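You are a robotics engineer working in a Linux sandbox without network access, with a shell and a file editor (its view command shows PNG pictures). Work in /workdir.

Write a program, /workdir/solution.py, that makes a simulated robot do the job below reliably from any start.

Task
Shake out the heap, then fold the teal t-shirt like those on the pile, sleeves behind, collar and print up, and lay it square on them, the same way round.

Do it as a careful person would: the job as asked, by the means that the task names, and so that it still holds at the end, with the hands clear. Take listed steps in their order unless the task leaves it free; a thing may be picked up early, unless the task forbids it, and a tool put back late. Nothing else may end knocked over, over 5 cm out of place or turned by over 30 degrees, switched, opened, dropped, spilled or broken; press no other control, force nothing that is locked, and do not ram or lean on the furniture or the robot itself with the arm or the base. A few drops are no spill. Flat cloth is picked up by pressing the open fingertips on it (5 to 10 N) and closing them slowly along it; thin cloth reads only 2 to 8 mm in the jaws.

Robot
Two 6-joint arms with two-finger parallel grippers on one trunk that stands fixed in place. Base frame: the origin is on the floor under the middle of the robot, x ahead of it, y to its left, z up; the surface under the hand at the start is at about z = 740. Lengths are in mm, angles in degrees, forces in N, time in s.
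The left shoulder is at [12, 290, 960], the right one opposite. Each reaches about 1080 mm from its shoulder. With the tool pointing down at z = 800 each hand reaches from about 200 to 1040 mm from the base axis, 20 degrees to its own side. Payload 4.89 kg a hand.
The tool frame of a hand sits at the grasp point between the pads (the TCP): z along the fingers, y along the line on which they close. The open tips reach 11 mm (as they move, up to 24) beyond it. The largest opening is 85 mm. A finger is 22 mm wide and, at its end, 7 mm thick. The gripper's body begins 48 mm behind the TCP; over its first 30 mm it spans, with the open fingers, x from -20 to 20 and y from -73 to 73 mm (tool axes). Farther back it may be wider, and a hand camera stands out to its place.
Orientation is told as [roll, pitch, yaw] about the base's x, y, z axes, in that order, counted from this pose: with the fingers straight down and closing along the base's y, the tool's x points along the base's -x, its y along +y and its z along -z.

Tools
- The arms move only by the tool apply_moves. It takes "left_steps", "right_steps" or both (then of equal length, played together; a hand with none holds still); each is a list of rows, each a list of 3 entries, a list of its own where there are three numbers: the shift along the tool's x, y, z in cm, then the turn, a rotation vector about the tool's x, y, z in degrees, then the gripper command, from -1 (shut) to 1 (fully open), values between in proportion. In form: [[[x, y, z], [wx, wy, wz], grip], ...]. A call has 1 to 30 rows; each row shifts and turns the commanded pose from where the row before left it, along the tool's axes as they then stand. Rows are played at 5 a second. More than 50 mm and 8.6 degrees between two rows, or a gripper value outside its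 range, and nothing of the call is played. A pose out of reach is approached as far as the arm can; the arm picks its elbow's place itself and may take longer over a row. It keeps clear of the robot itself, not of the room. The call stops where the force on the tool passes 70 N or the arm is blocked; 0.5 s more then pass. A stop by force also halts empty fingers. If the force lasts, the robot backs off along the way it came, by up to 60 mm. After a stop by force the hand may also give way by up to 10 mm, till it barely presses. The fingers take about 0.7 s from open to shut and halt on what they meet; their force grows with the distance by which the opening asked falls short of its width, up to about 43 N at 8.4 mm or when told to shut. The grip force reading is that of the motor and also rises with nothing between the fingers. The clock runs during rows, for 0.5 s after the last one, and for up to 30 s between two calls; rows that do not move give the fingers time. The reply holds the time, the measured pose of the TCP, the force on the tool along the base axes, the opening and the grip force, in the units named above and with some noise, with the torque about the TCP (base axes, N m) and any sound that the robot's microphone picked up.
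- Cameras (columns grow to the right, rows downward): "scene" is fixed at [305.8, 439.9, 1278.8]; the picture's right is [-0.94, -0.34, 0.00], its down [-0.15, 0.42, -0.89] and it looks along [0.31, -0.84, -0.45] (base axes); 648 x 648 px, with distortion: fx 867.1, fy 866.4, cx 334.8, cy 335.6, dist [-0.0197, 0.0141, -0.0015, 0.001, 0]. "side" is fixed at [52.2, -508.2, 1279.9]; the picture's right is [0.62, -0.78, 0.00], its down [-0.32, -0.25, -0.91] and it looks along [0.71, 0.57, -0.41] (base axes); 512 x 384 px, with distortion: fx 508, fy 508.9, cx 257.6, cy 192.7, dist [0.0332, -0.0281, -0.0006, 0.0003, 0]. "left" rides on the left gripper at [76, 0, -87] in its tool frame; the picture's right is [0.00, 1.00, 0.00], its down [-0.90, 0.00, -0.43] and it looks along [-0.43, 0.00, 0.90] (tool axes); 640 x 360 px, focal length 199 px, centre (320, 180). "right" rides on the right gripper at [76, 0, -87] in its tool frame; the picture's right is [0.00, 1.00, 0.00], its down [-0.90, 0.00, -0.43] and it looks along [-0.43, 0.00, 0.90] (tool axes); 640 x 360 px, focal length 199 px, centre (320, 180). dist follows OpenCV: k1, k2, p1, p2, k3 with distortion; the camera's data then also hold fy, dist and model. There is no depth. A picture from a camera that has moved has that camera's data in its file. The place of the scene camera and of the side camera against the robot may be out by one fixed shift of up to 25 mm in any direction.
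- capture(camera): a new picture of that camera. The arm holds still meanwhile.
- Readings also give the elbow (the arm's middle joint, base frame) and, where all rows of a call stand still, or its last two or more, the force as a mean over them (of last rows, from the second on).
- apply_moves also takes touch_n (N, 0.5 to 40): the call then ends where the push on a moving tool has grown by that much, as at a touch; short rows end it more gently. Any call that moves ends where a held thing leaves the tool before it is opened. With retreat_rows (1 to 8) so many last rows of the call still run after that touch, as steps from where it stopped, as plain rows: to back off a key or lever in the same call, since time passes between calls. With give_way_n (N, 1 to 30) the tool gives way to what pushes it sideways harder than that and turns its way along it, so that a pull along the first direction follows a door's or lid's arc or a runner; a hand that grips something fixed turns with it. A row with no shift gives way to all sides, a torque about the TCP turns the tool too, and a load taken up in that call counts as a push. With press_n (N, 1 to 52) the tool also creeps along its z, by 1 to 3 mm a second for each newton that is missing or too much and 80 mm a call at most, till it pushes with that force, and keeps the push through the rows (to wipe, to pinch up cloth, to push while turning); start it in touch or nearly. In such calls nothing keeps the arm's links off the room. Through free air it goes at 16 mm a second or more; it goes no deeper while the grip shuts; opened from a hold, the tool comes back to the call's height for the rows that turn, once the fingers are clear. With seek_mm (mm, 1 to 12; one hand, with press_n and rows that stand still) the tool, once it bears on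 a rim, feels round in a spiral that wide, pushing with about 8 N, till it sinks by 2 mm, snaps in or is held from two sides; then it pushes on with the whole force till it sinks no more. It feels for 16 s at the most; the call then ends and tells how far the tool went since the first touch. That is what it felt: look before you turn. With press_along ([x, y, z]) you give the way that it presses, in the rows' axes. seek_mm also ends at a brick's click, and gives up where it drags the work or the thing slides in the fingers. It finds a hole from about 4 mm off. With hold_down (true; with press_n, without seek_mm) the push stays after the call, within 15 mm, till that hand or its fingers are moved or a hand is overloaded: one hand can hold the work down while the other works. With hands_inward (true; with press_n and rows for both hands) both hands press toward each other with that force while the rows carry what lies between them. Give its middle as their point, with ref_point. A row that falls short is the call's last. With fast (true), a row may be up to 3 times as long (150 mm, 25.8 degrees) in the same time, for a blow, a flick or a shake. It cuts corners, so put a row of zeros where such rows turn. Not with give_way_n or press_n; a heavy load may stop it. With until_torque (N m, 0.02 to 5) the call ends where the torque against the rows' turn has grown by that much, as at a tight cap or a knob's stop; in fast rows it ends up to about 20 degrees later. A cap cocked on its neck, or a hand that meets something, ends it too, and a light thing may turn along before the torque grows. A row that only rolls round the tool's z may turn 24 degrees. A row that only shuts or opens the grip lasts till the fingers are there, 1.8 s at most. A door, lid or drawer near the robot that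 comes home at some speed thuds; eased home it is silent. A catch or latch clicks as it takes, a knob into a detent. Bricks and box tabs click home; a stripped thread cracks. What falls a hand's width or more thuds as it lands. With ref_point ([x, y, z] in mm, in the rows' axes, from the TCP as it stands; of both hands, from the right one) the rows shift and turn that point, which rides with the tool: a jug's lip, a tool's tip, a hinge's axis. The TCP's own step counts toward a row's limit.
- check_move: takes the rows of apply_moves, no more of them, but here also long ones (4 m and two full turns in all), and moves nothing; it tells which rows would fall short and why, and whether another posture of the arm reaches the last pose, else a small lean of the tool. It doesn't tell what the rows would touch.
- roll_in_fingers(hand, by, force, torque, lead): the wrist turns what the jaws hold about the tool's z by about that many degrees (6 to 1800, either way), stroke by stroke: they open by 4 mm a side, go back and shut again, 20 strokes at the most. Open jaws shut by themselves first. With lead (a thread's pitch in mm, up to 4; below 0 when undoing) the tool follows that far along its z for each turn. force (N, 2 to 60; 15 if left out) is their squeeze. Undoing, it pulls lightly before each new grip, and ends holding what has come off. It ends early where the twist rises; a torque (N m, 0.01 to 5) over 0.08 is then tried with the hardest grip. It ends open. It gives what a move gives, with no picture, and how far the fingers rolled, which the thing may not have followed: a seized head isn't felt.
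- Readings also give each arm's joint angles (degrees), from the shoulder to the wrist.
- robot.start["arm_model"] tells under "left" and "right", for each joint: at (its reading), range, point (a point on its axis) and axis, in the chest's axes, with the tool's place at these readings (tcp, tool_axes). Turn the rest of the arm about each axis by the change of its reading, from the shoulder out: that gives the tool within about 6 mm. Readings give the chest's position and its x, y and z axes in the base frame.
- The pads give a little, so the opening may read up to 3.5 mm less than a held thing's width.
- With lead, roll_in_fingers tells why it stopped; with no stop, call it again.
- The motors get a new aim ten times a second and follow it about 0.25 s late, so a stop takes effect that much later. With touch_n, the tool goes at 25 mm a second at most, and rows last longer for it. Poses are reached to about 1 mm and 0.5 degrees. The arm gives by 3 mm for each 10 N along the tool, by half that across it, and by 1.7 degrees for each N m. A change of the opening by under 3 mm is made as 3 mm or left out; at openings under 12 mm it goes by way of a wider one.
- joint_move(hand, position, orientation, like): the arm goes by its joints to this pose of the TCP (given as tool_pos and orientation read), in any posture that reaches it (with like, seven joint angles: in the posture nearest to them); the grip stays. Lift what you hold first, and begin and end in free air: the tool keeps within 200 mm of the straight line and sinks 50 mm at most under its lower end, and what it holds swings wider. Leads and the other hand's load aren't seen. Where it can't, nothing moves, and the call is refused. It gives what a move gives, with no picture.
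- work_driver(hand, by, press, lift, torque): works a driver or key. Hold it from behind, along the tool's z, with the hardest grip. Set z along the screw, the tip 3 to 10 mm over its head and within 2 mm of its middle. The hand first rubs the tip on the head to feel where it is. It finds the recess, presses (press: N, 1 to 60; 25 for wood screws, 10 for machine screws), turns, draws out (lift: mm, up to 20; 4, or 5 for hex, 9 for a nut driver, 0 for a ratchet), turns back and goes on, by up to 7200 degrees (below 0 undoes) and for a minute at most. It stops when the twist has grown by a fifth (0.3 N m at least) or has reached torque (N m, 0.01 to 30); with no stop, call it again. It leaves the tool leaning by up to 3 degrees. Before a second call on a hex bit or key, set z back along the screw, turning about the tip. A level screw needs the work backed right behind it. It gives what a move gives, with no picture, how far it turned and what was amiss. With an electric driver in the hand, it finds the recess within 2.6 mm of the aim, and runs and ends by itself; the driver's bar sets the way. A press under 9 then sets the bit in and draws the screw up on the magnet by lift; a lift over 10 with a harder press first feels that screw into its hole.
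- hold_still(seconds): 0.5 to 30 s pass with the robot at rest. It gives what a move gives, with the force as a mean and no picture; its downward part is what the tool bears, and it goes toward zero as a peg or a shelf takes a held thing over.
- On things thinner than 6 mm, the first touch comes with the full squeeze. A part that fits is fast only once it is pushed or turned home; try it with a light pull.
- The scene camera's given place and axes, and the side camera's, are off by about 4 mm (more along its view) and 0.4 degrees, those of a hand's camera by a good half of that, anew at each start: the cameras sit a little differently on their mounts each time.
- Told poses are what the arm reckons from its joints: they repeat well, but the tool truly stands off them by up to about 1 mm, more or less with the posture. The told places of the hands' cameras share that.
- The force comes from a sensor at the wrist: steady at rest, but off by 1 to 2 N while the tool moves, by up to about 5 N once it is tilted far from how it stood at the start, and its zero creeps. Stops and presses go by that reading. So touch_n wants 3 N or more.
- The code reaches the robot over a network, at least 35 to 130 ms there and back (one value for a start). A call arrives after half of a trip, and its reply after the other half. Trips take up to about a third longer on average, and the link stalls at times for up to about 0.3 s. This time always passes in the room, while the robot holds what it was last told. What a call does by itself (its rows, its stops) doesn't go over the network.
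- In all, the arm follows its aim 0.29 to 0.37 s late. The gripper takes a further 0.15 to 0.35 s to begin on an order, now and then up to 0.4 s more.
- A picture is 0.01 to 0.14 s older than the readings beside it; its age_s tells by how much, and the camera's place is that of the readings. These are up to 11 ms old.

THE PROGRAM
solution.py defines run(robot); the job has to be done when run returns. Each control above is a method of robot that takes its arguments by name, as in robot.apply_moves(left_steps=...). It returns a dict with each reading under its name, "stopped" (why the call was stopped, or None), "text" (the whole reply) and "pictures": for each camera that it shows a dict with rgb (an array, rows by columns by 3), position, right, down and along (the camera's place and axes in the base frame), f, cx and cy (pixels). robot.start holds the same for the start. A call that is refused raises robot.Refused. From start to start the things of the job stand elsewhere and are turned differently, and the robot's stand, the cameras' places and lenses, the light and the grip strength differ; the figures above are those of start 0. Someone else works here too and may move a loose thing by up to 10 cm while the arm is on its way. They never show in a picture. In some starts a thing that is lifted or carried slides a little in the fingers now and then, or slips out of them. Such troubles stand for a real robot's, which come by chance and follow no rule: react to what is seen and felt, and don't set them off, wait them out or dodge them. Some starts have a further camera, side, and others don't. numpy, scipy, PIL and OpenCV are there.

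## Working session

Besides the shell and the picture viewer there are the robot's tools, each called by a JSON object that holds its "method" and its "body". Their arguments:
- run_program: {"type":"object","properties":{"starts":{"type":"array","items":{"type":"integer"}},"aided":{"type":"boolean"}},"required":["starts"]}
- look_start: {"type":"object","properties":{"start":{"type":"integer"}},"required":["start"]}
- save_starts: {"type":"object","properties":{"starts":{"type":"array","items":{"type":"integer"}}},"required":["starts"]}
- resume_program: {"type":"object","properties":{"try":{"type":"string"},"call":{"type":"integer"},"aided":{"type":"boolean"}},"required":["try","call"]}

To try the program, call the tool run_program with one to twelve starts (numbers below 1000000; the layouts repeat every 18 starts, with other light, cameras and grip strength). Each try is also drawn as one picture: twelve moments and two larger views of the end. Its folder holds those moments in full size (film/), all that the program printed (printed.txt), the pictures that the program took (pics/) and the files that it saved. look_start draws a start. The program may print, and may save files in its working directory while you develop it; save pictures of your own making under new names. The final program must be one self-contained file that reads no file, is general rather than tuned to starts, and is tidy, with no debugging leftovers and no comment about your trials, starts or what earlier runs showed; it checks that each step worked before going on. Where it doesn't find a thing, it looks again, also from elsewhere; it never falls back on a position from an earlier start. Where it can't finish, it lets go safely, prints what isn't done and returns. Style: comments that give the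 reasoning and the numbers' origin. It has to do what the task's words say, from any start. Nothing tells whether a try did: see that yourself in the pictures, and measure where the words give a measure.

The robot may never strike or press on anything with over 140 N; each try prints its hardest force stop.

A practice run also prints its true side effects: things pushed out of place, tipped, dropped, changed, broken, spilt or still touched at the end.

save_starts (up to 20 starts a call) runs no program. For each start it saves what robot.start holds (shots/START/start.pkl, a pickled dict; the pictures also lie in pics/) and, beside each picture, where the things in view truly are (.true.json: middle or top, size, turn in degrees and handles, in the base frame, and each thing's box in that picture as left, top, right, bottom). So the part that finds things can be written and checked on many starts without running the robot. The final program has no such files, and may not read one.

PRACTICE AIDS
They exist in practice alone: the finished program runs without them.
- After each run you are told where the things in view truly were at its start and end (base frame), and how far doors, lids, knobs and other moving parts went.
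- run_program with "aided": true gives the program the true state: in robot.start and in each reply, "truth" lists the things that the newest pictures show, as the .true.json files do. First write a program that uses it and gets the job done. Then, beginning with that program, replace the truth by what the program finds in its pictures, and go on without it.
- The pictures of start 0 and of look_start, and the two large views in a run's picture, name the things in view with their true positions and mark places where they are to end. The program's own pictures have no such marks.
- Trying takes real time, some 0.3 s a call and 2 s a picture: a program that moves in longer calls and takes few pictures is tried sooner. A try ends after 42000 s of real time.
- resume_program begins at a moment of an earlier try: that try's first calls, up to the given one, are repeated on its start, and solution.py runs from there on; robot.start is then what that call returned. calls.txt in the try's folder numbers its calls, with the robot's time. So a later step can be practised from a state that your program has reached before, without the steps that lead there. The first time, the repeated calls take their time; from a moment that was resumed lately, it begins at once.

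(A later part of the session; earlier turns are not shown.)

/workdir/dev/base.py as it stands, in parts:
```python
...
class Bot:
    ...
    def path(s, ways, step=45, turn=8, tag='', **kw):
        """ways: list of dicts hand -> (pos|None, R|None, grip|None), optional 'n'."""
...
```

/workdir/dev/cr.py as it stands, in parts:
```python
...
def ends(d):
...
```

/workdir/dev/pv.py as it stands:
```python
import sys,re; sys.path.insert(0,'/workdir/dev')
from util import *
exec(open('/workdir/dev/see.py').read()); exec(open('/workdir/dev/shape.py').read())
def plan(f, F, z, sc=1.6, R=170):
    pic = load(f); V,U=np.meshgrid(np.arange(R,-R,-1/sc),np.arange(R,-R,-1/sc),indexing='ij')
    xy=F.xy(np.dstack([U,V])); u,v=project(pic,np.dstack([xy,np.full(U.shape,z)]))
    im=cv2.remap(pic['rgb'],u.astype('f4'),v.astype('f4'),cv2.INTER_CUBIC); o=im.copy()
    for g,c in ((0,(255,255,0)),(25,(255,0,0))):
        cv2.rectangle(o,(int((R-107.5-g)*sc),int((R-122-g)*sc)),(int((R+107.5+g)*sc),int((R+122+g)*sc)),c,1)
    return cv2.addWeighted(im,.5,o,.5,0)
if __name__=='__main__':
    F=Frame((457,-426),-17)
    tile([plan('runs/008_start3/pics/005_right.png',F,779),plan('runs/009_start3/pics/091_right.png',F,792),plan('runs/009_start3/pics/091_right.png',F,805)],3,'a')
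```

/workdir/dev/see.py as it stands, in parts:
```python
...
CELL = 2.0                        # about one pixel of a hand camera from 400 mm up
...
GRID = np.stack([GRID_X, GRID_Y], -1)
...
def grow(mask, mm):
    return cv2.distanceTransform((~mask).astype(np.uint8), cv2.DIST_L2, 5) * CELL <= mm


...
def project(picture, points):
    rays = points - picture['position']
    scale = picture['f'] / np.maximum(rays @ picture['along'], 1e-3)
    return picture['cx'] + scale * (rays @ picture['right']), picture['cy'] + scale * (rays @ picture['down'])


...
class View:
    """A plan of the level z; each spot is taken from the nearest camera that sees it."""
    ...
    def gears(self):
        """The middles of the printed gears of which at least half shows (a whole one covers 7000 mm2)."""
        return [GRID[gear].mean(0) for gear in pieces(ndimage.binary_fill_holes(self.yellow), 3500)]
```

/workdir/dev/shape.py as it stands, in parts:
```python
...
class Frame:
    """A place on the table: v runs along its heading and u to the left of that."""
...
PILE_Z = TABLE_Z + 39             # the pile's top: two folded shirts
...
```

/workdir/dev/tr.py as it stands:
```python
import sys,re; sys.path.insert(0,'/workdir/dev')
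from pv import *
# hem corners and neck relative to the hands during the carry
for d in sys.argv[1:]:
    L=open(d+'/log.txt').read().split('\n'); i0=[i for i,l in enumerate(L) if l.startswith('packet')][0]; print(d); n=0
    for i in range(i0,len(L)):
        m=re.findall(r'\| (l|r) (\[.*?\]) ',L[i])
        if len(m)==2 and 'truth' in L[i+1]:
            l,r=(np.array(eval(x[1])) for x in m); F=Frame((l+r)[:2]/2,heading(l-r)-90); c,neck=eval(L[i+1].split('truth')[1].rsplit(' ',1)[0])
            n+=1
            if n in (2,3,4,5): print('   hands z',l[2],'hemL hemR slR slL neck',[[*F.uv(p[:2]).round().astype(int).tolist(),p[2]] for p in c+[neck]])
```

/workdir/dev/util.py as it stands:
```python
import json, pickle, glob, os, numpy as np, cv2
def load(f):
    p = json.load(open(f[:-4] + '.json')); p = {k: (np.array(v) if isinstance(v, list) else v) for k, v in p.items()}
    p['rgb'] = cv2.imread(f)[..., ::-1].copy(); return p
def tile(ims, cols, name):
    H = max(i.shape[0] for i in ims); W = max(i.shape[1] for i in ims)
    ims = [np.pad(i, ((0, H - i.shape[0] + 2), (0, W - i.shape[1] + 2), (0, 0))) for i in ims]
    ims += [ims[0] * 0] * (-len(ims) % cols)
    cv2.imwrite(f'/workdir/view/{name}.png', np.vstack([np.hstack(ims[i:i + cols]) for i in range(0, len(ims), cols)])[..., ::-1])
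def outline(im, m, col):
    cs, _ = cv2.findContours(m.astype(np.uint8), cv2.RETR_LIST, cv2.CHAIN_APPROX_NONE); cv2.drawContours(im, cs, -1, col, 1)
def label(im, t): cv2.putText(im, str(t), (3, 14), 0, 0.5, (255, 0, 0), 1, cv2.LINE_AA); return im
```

View /workdir/view/a.png

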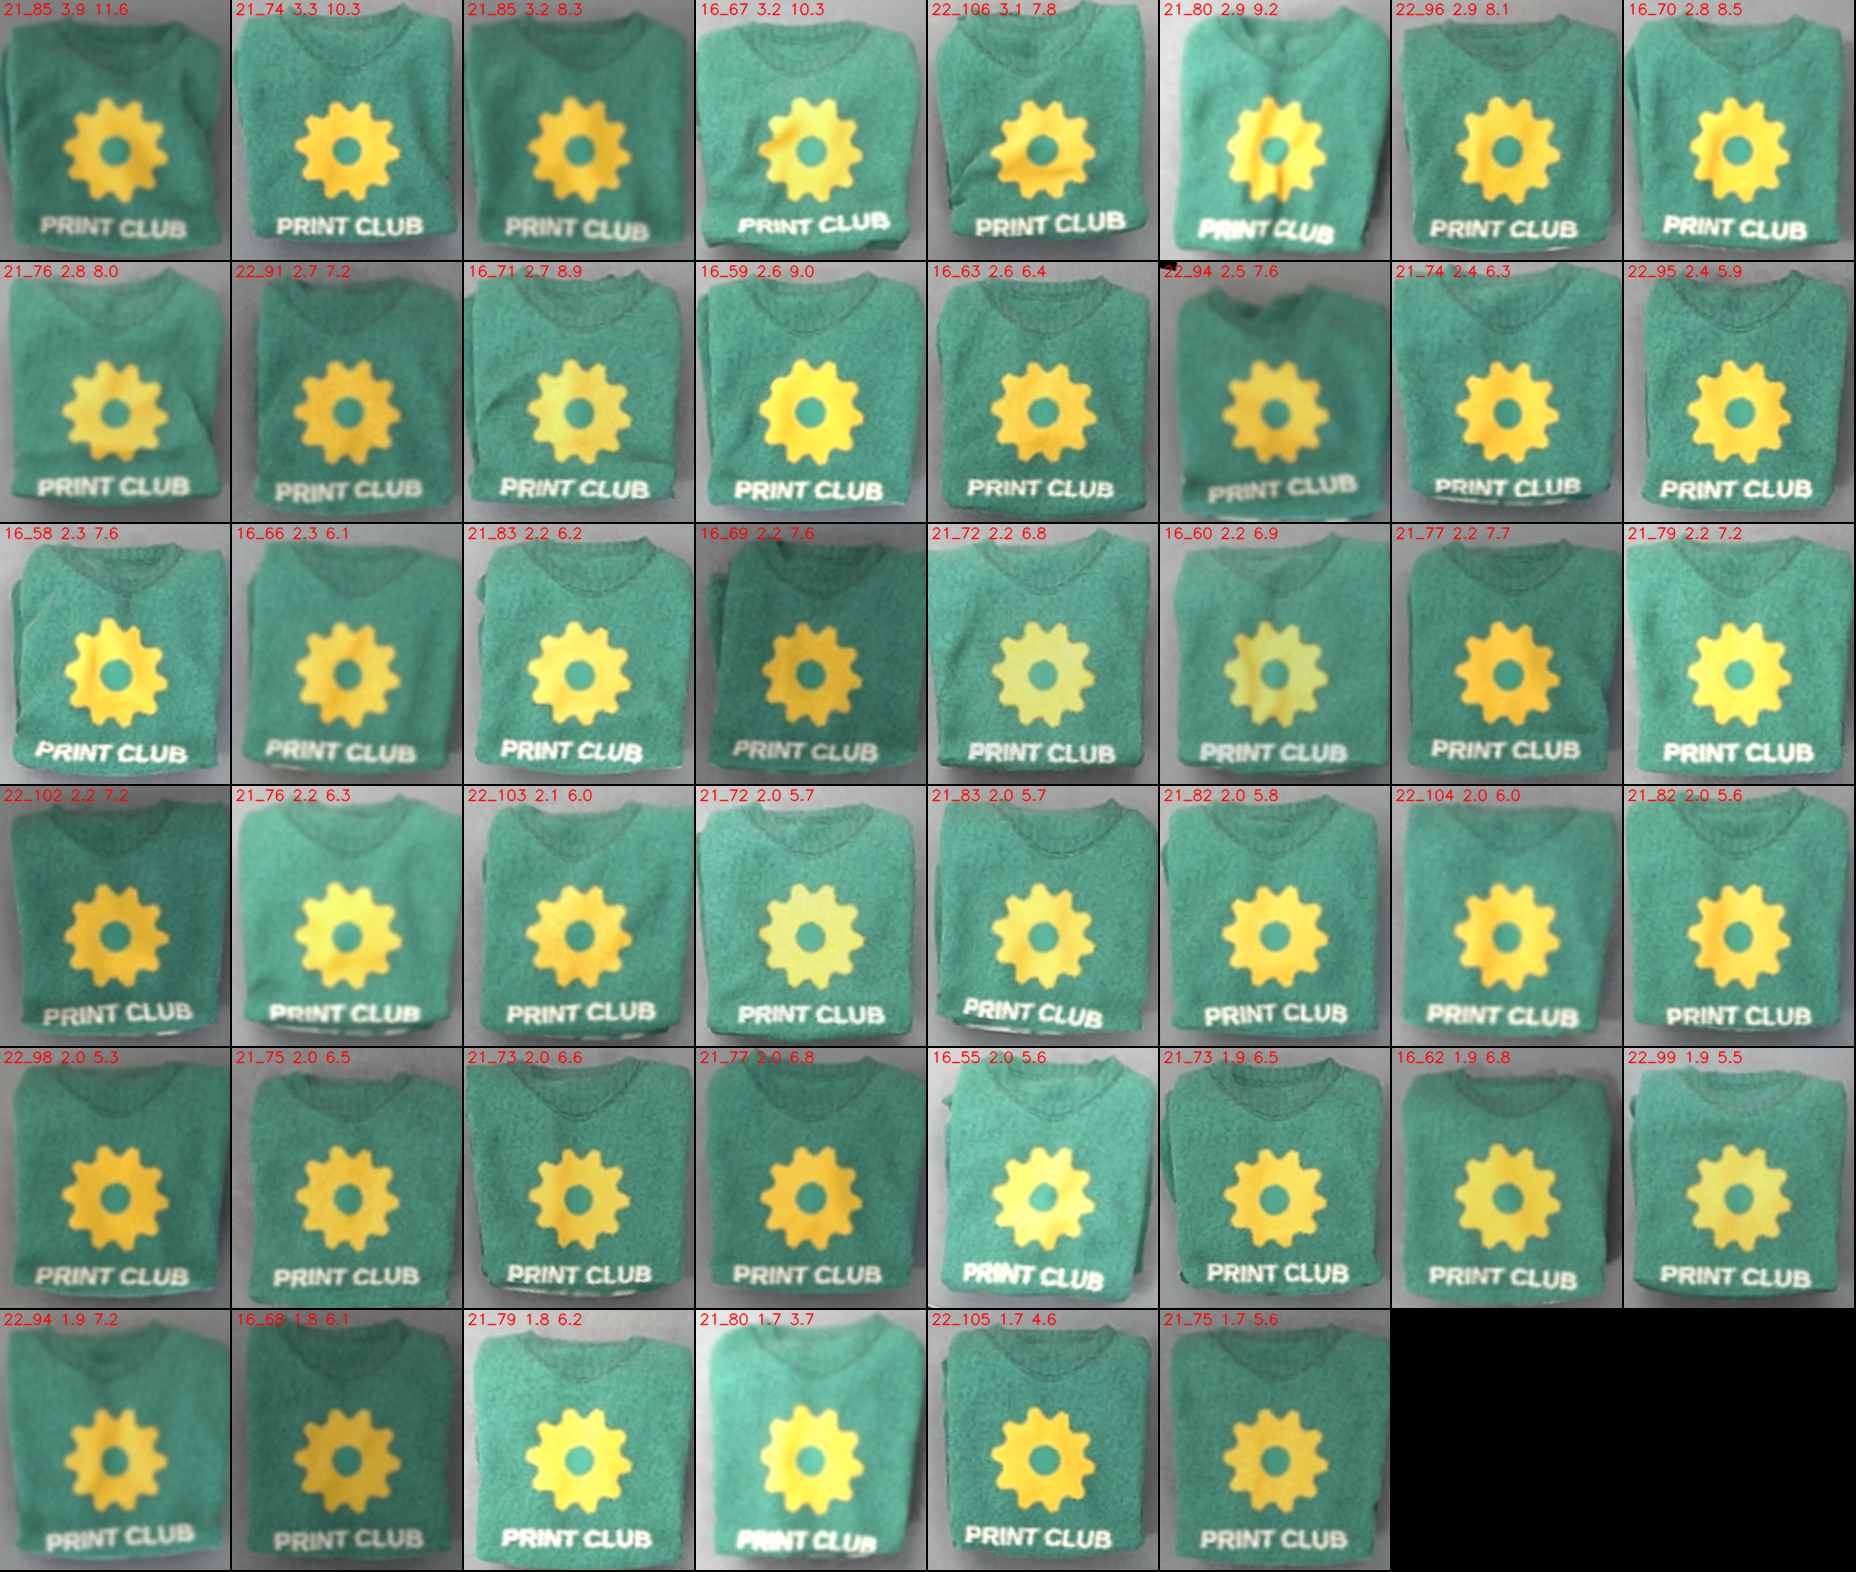

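```bash
cd /workdir; python3 dev/tr.py runs/022_start{102,103,96,98,95,91,106} | cut -c1-170; cat dev/r1.py dev/x.py; grep -n "" runs/022_start102/calls.txt | tail -22 | cut -c1-140
```

```text
runs/022_start102
   hands z 749 hemL hemR slR slL neck [[15, -212, 751], [0, -211, 746], [-37, -108, 755], [49, -75, 755], [14, -197, 742]]
   hands z 1050 hemL hemR slR slL neck [[60, -34, 829], [-64, -37, 822], [-46, -22, 901], [58, -11, 940], [10, -7, 829]]
   hands z 1034 hemL hemR slR slL neck [[34, -17, 815], [-71, -5, 805], [-46, -6, 882], [43, 0, 925], [6, 51, 821]]
   hands z 805 hemL hemR slR slL neck [[34, 190, 791], [-89, 201, 782], [-49, 140, 792], [43, 112, 790], [10, 209, 778]]
runs/022_start103
   hands z 750 hemL hemR slR slL neck [[29, -210, 744], [4, -203, 744], [-43, -106, 755], [43, -82, 749], [18, -202, 742]]
   hands z 1051 hemL hemR slR slL neck [[59, -34, 834], [-68, -34, 824], [-53, -17, 902], [44, -9, 943], [14, -20, 828]]
   hands z 1033 hemL hemR slR slL neck [[51, -10, 816], [-79, -13, 804], [-60, -5, 882], [39, 0, 927], [12, 27, 813]]
   hands z 805 hemL hemR slR slL neck [[50, 191, 787], [-91, 196, 790], [-63, 137, 798], [40, 94, 800], [8, 210, 774]]
runs/022_start96
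   hands z 750 hemL hemR slR slL neck [[18, -211, 744], [-26, -212, 743], [-65, -82, 753], [24, -87, 749], [7, -194, 742]]
   hands z 1051 hemL hemR slR slL neck [[81, -9, 833], [-76, -14, 826], [-72, -5, 920], [40, -2, 919], [10, 17, 829]]
   hands z 1034 hemL hemR slR slL neck [[66, -5, 815], [-80, -4, 810], [-74, -3, 903], [32, -2, 900], [8, 34, 814]]
   hands z 806 hemL hemR slR slL neck [[68, 193, 789], [-82, 185, 790], [-74, 118, 799], [29, 120, 797], [7, 209, 780]]
runs/022_start98
   hands z 749 hemL hemR slR slL neck [[29, -215, 742], [2, -211, 742], [-47, -83, 751], [77, -103, 750], [12, -194, 742]]
   hands z 1051 hemL hemR slR slL neck [[59, -43, 827], [-56, -43, 827], [-57, -18, 931], [66, -23, 908], [2, -18, 831]]
   hands z 1036 hemL hemR slR slL neck [[47, -7, 812], [-71, -5, 808], [-61, -1, 912], [58, -6, 893], [2, 29, 818]]
   hands z 804 hemL hemR slR slL neck [[47, 191, 793], [-82, 197, 792], [-58, 111, 797], [60, 128, 798], [1, 206, 781]]
runs/022_start95
   hands z 749 hemL hemR slR slL neck [[26, -214, 742], [5, -207, 742], [-35, -104, 754], [80, -80, 749], [19, -193, 742]]
   hands z 1051 hemL hemR slR slL neck [[53, -12, 830], [-34, -7, 832], [-41, -7, 912], [76, -6, 932], [7, 15, 835]]
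   hands z 1033 hemL hemR slR slL neck [[30, -6, 816], [-39, -1, 817], [-42, -4, 890], [63, 3, 915], [6, 42, 826]]
   hands z 806 hemL hemR slR slL neck [[34, 190, 791], [-43, 177, 803], [-39, 133, 793], [66, 108, 799], [3, 201, 783]]
runs/022_start91
   hands z 750 hemL hemR slR slL neck [[57, -204, 742], [-21, -202, 744], [-54, -104, 751], [80, -102, 751], [14, -198, 742]]
   hands z 1052 hemL hemR slR slL neck [[51, 4, 835], [-41, 6, 837], [-62, 4, 925], [70, -6, 922], [10, 22, 833]]
   hands z 1034 hemL hemR slR slL neck [[30, -9, 818], [-47, -6, 820], [-64, -4, 908], [56, -9, 904], [4, 21, 815]]
   hands z 805 hemL hemR slR slL neck [[35, 171, 802], [-46, 183, 791], [-57, 105, 798], [47, 105, 794], [9, 202, 781]]
runs/022_start106
   hands z 748 hemL hemR slR slL neck [[29, -215, 742], [1, -213, 742], [-31, -81, 755], [45, -53, 750], [13, -185, 742]]
   hands z 1052 hemL hemR slR slL neck [[52, -7, 830], [-34, 1, 830], [-36, -7, 933], [44, -7, 990], [21, 9, 848]]
   hands z 1033 hemL hemR slR slL neck [[36, -16, 815], [-43, -10, 811], [-43, -10, 913], [40, -7, 974], [13, 4, 826]]
   hands z 805 hemL hemR slR slL neck [[40, 188, 789], [-44, 189, 788], [-41, 107, 790], [30, 53, 792], [16, 191, 789]]

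# ---- resume before the half fold (dev only)
_init0 = Arms.__init__
def init0(self, robot):
    if 'arm_model' not in robot.start: robot.start['arm_model'] = {h: {'point': [[60, 420 * SIDE[h], 0]]} for h in HANDS}
    robot.start.setdefault('chest position', [0, 0, 960]); _init0(self, robot)
Arms.__init__ = init0
def snap(a): a.picture('left'); a.picture('right')
def setup(robot):
    j = Job(robot); a = j.arms
    pics = [a.picture(h) for h in HANDS]; view = View(pics, TABLE_Z + 5)
    j.pile = Frame((550, -450), 0); mask = j.shirt_in(view)
    c = GRID[mask].mean(0); j.middle = c[1]; j.near = 300
    shirt = Frame((GRID[mask][:, 0].min(), c[1]), 0); o = Outline(mask, shirt)
    centre = (o.side_line(1, 70, 450) + o.side_line(-1, 70, 450)) / 2
    strip = Frame(shirt.xy((centre(0), 0)), shirt.angle + heading((1, centre.deriv()(0))))
    say('frame', np.round(strip.origin), round(strip.angle, 1))
    return j, a, strip, mask
def half(j, strip, mask, opening=36, bite=36, lean=50, land=26, brush=30, up=4, release=30, hem_at=2, press=7, snaps=True):
    a = j.arms; outline = Outline(mask, strip)
    hem = {h: outline.end(1, 70 * SIDE[h]) for h in HANDS}
    collar = min(outline.end(-1, u) for u in (55, -55))
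    u = max(72, np.mean([SIDE[h] * outline.side(SIDE[h], hem[h] - 28) for h in HANDS]) - 20); way = -strip.axes[1]
    deeper = j.grasp({h: (strip.xy((u * SIDE[h], hem[h] - bite + opening / 2)), strip.angle) for h in HANDS}, {h: way for h in HANDS}, opening, top=TABLE_Z + 8)
    if snaps: snap(a)
    ends = {h: strip.xy((u * SIDE[h], collar + hem_at + 0.9 * bite + 1.5 * deeper)) for h in HANDS}; legs = []
    for angle in np.linspace(0, np.pi, 8)[1:]:
        part, leg = (1 - np.cos(angle)) / 2, {}
        for h, end in ends.items():
            xy, z, tilt = a.aim[h][:2], max(a.aim[h][2], TABLE_Z + 4), a.aim[h][4:6]
            leg[h] = pose(xy + part * (end - xy), z + part * (TABLE_Z + land - z) + 0.7 * np.linalg.norm(end - xy) / 2 * np.sin(angle), tilt=tilt - angle / np.pi * (lean - np.hypot(*tilt) / 3 + tilt @ way) * way)
        legs.append(leg)
    a.move(*legs, step=70)
    if snaps: snap(a)
    a.move({h: pose(opening=release) for h in ends}, {'rows': 2})
    if snaps: snap(a)
    a.move({'step': 20, **{h: pose(end + brush * way, TABLE_Z + land + up) for h, end in ends.items()}})
    if snaps: snap(a)
    a.move({h: pose(end + (brush + 20) * way, TABLE_Z + 90) for h, end in ends.items()})
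@guarded
def run(robot):
    j, a, strip, mask = setup(robot); half(j, strip, mask, opening=30, bite=15); j.find_fold(strip)
68:68 133.1 s capture
69:69 134.6 s apply_moves
70:70 134.6 s capture
71:71 134.7 s capture
72:72 137.4 s apply_moves
73:73 139.5 s apply_moves
74:74 141.5 s apply_moves
75:75 145.4 s apply_moves
76:76 145.5 s capture
77:77 145.6 s capture
78:78 148.1 s apply_moves
79:79 148.2 s capture
80:80 148.3 s capture
81:81 149.6 s apply_moves
82:82 151.7 s apply_moves
83:83 153.5 s apply_moves
84:84 153.5 s capture
85:85 153.8 s capture
86:86 154.7 s apply_moves
87:87 154.8 s capture
88:88 156.1 s apply_moves
89:89 156.2 s capture
```

```bash
cd /workdir; cat > dev/zoom.py <<'E'
import sys,re; sys.path.insert(0,'/workdir/dev')
from pv import *
ims=[]
for d in sys.argv[1:]:
    log=open(d+'/log.txt').read(); m=re.findall(r"^pile .* truth (\[.*?\]) (\S+)",log,re.M)[-1]; P=Frame(eval(m[0])[:2],float(m[1])+90)
    r=sorted(glob.glob(d+'/pics/*_right.png'))
    ims+=[label(plan(r[-2],P,792,1.4,160),d[5:])]
    p=load(sorted(glob.glob(d+'/pics/*_scene.png'))[-1]); u,v=project(p,np.r_[P.origin,790]); u,v=int(u),int(v); im=np.pad(p['rgb'],((200,200),(200,200),(0,0)))[v+200-120:v+200+120,u+200-150:u+200+150]
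    ims+=[cv2.resize(im,(480,384),interpolation=cv2.INTER_CUBIC)]
tile(ims,4,'a')
E
python3 dev/zoom.py runs/022_start{102,103,98,94,106,96}
```

```text
Traceback (most recent call last):
  File "/workdir/dev/zoom.py", line 9, in <module>
    ims+=[cv2.resize(im,(480,384),interpolation=cv2.INTER_CUBIC)]
          ~~~~~~~~~~^^^^^^^^^^^^^^^^^^^^^^^^^^^^^^^^^^^^^^^^^^^^
cv2.error: OpenCV(4.12.0) /io/opencv/modules/imgproc/src/resize.cpp:4208: error: (-215:Assertion failed) !ssize.empty() in function 'resize'
```

View /workdir/view/a.png

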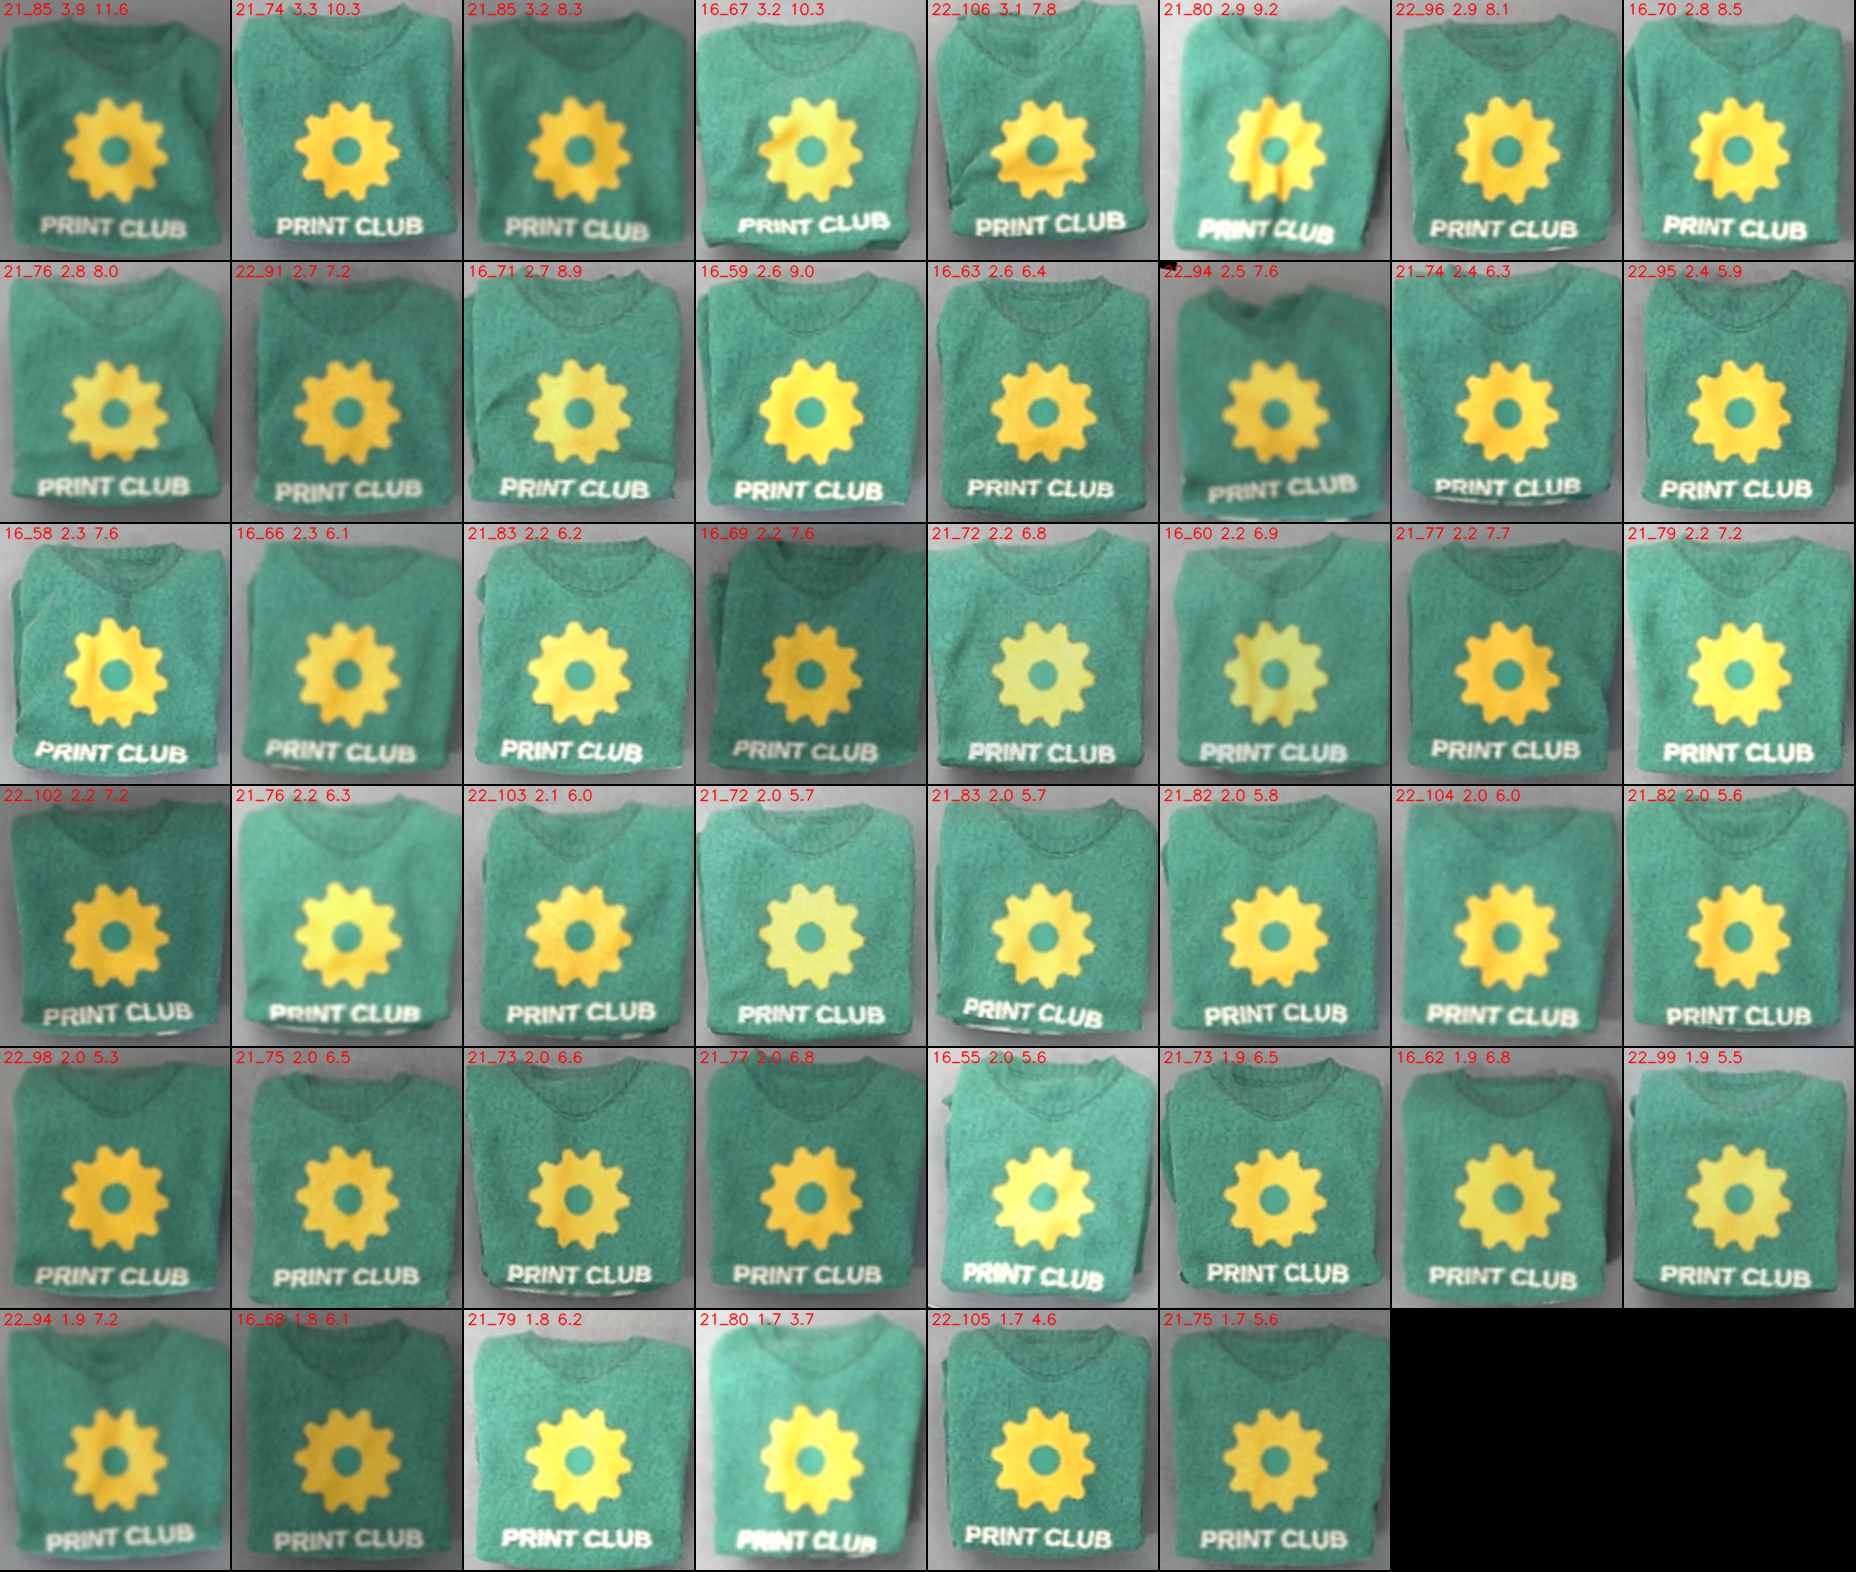

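```bash
cd /workdir; cat > dev/zoom.py <<'E'
import sys,re; sys.path.insert(0,'/workdir/dev')
from pv import *
ims=[]
for d in sys.argv[1:]:
    log=open(d+'/log.txt').read(); m=re.findall(r"^pile .* truth (\[.*?\]) (\S+)",log,re.M)[-1]; P=Frame(eval(m[0])[:2],float(m[1])+90)
    r=sorted(glob.glob(d+'/pics/*_right.png'))
    ims+=[label(plan(r[-2],P,792,1.4,160),d[5:])]
tile(ims,3,'a')
E
python3 dev/zoom.py runs/022_start{102,103,98,94,106,96} && echo ok
```

```text
ok
```

View /workdir/view/a.png

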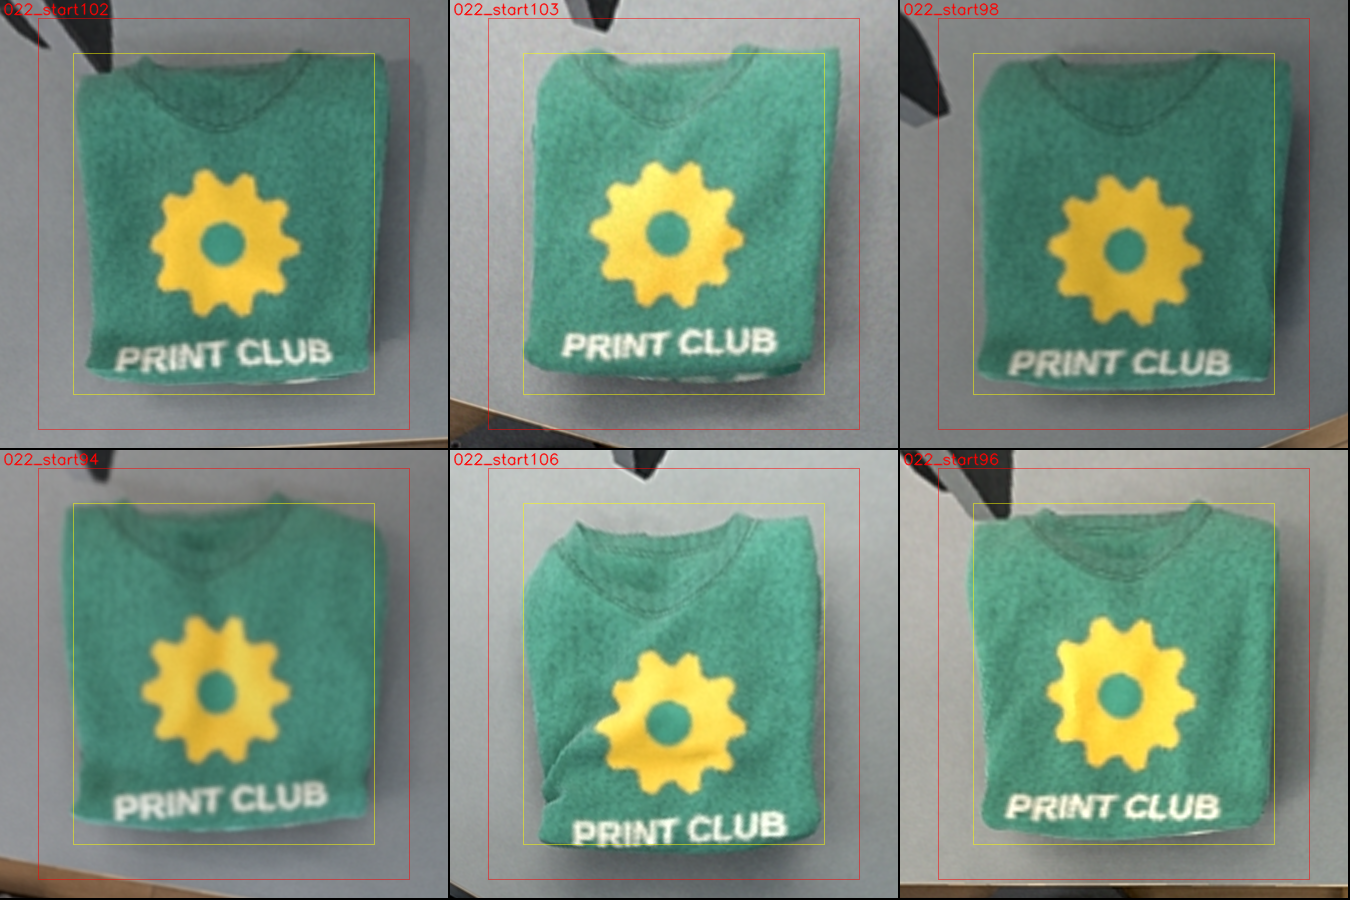

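```bash
cd /workdir; cat > dev/cr2.py <<'E'
from cr import *
def two(x):
    name,f,F=x; view=View([load(f)],PILE_Z+20); g=min(view.gears(),key=lambda g:np.linalg.norm(g-F.origin)); G=Frame(g,F.angle)
    uv=G.uv(GRID); u,v=uv[...,0],uv[...,1]; L=np.log(view.rgb[...,1]+1); out=[]
    for U,v0,v1,s0,s1,gr in ((80,-55,85,3,12,10),(80,-55,70,3,12,10),(85,-60,65,3,12,8),(85,-60,65,4,12,8),(85,-60,60,3,8,8),(80,-60,60,4,12,8)):
        plain=(abs(u)<U)&(v>v0)&(v<v1)&~grow(~view.teal,gr)
        def B(s): return cv2.GaussianBlur(L*plain,(0,0),s/CELL)/np.maximum(cv2.GaussianBlur(plain.astype('f4'),(0,0),s/CELL),1e-3)
        out.append(100*(B(s0)-B(s1))[plain].std())
    return name+f[-13:-10],out
X=[e for d in sys.argv[1:] for e in ends(d)]
with Pool(8) as p: R=p.map(two,X)
for n,o in sorted(R,key=lambda r:-r[1][3]): print(n[6:].ljust(20),*[f'{x:.1f}' for x in o])
E
python3 dev/cr2.py runs/016_* runs/021_* runs/022_*
```

```text
art85104             4.0 4.0 4.1 3.6 2.7 3.5
art74104             3.3 3.3 3.4 3.0 2.4 3.0
art67104             3.1 3.4 3.4 2.9 2.4 3.1
art85124             3.1 3.1 3.1 2.8 2.0 2.9
art71104             2.7 2.9 3.3 2.8 2.4 2.7
art106104            3.0 3.0 3.2 2.7 2.4 2.7
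art96106             2.9 2.8 3.1 2.7 2.1 2.6
art76107             2.8 2.6 3.0 2.5 2.2 2.4
art91107             2.7 2.7 2.9 2.5 2.0 2.3
art80104             2.9 2.8 2.8 2.4 1.9 2.4
art70103             2.8 2.8 2.8 2.4 1.9 2.5
art59103             2.6 2.6 2.8 2.4 2.0 2.3
art63104             2.6 2.5 2.7 2.3 1.9 2.2
art72126             2.2 2.2 2.6 2.3 1.9 1.7
art66102             2.2 2.2 2.4 2.1 1.7 2.2
art95107             2.3 2.3 2.4 2.0 1.7 2.0
art74124             2.4 2.3 2.3 2.0 1.6 2.0
art94107             2.5 2.1 2.3 2.0 1.5 1.9
art76126             2.2 2.1 2.2 1.9 1.5 1.8
art77104             2.2 2.0 2.2 1.9 1.5 1.9
art104106            2.0 2.0 2.2 1.9 1.5 1.8
art83105             2.2 2.0 2.2 1.9 1.7 1.8
art83124             2.0 1.9 2.1 1.8 1.4 1.7
art58104             2.3 2.1 2.1 1.8 1.4 1.8
art98106             2.0 1.9 2.1 1.8 1.4 1.8
art79124             2.2 2.0 2.1 1.8 1.5 1.7
art82104             2.0 1.9 2.1 1.8 1.4 1.7
art102105            2.2 1.9 2.1 1.8 1.4 1.7
art72107             2.0 1.9 2.0 1.7 1.4 1.8
art103105            2.1 1.9 2.0 1.7 1.3 1.6
art82123             2.0 1.9 2.0 1.7 1.3 1.7
art73127             2.0 1.7 2.0 1.7 1.3 1.4
art55102             2.0 1.9 1.9 1.7 1.4 1.7
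art94126             1.9 1.6 1.9 1.6 1.3 1.5
art62103             1.9 1.6 1.9 1.6 1.3 1.4
art77123             2.0 1.7 1.8 1.6 1.3 1.5
art60104             2.1 1.8 1.8 1.5 1.2 1.6
art73108             1.9 1.7 1.8 1.5 1.3 1.5
art80123             1.7 1.6 1.7 1.5 1.1 1.5
art69102             2.2 1.8 1.8 1.5 1.3 1.4
art75106             2.0 1.7 1.8 1.5 1.3 1.4
art68104             1.8 1.6 1.7 1.4 1.2 1.4
art105105            1.7 1.5 1.7 1.4 1.3 1.3
art99105             1.9 1.5 1.6 1.3 1.1 1.2
art79105             1.8 1.5 1.6 1.3 1.2 1.3
art75125             1.7 1.5 1.5 1.3 1.1 1.2
```

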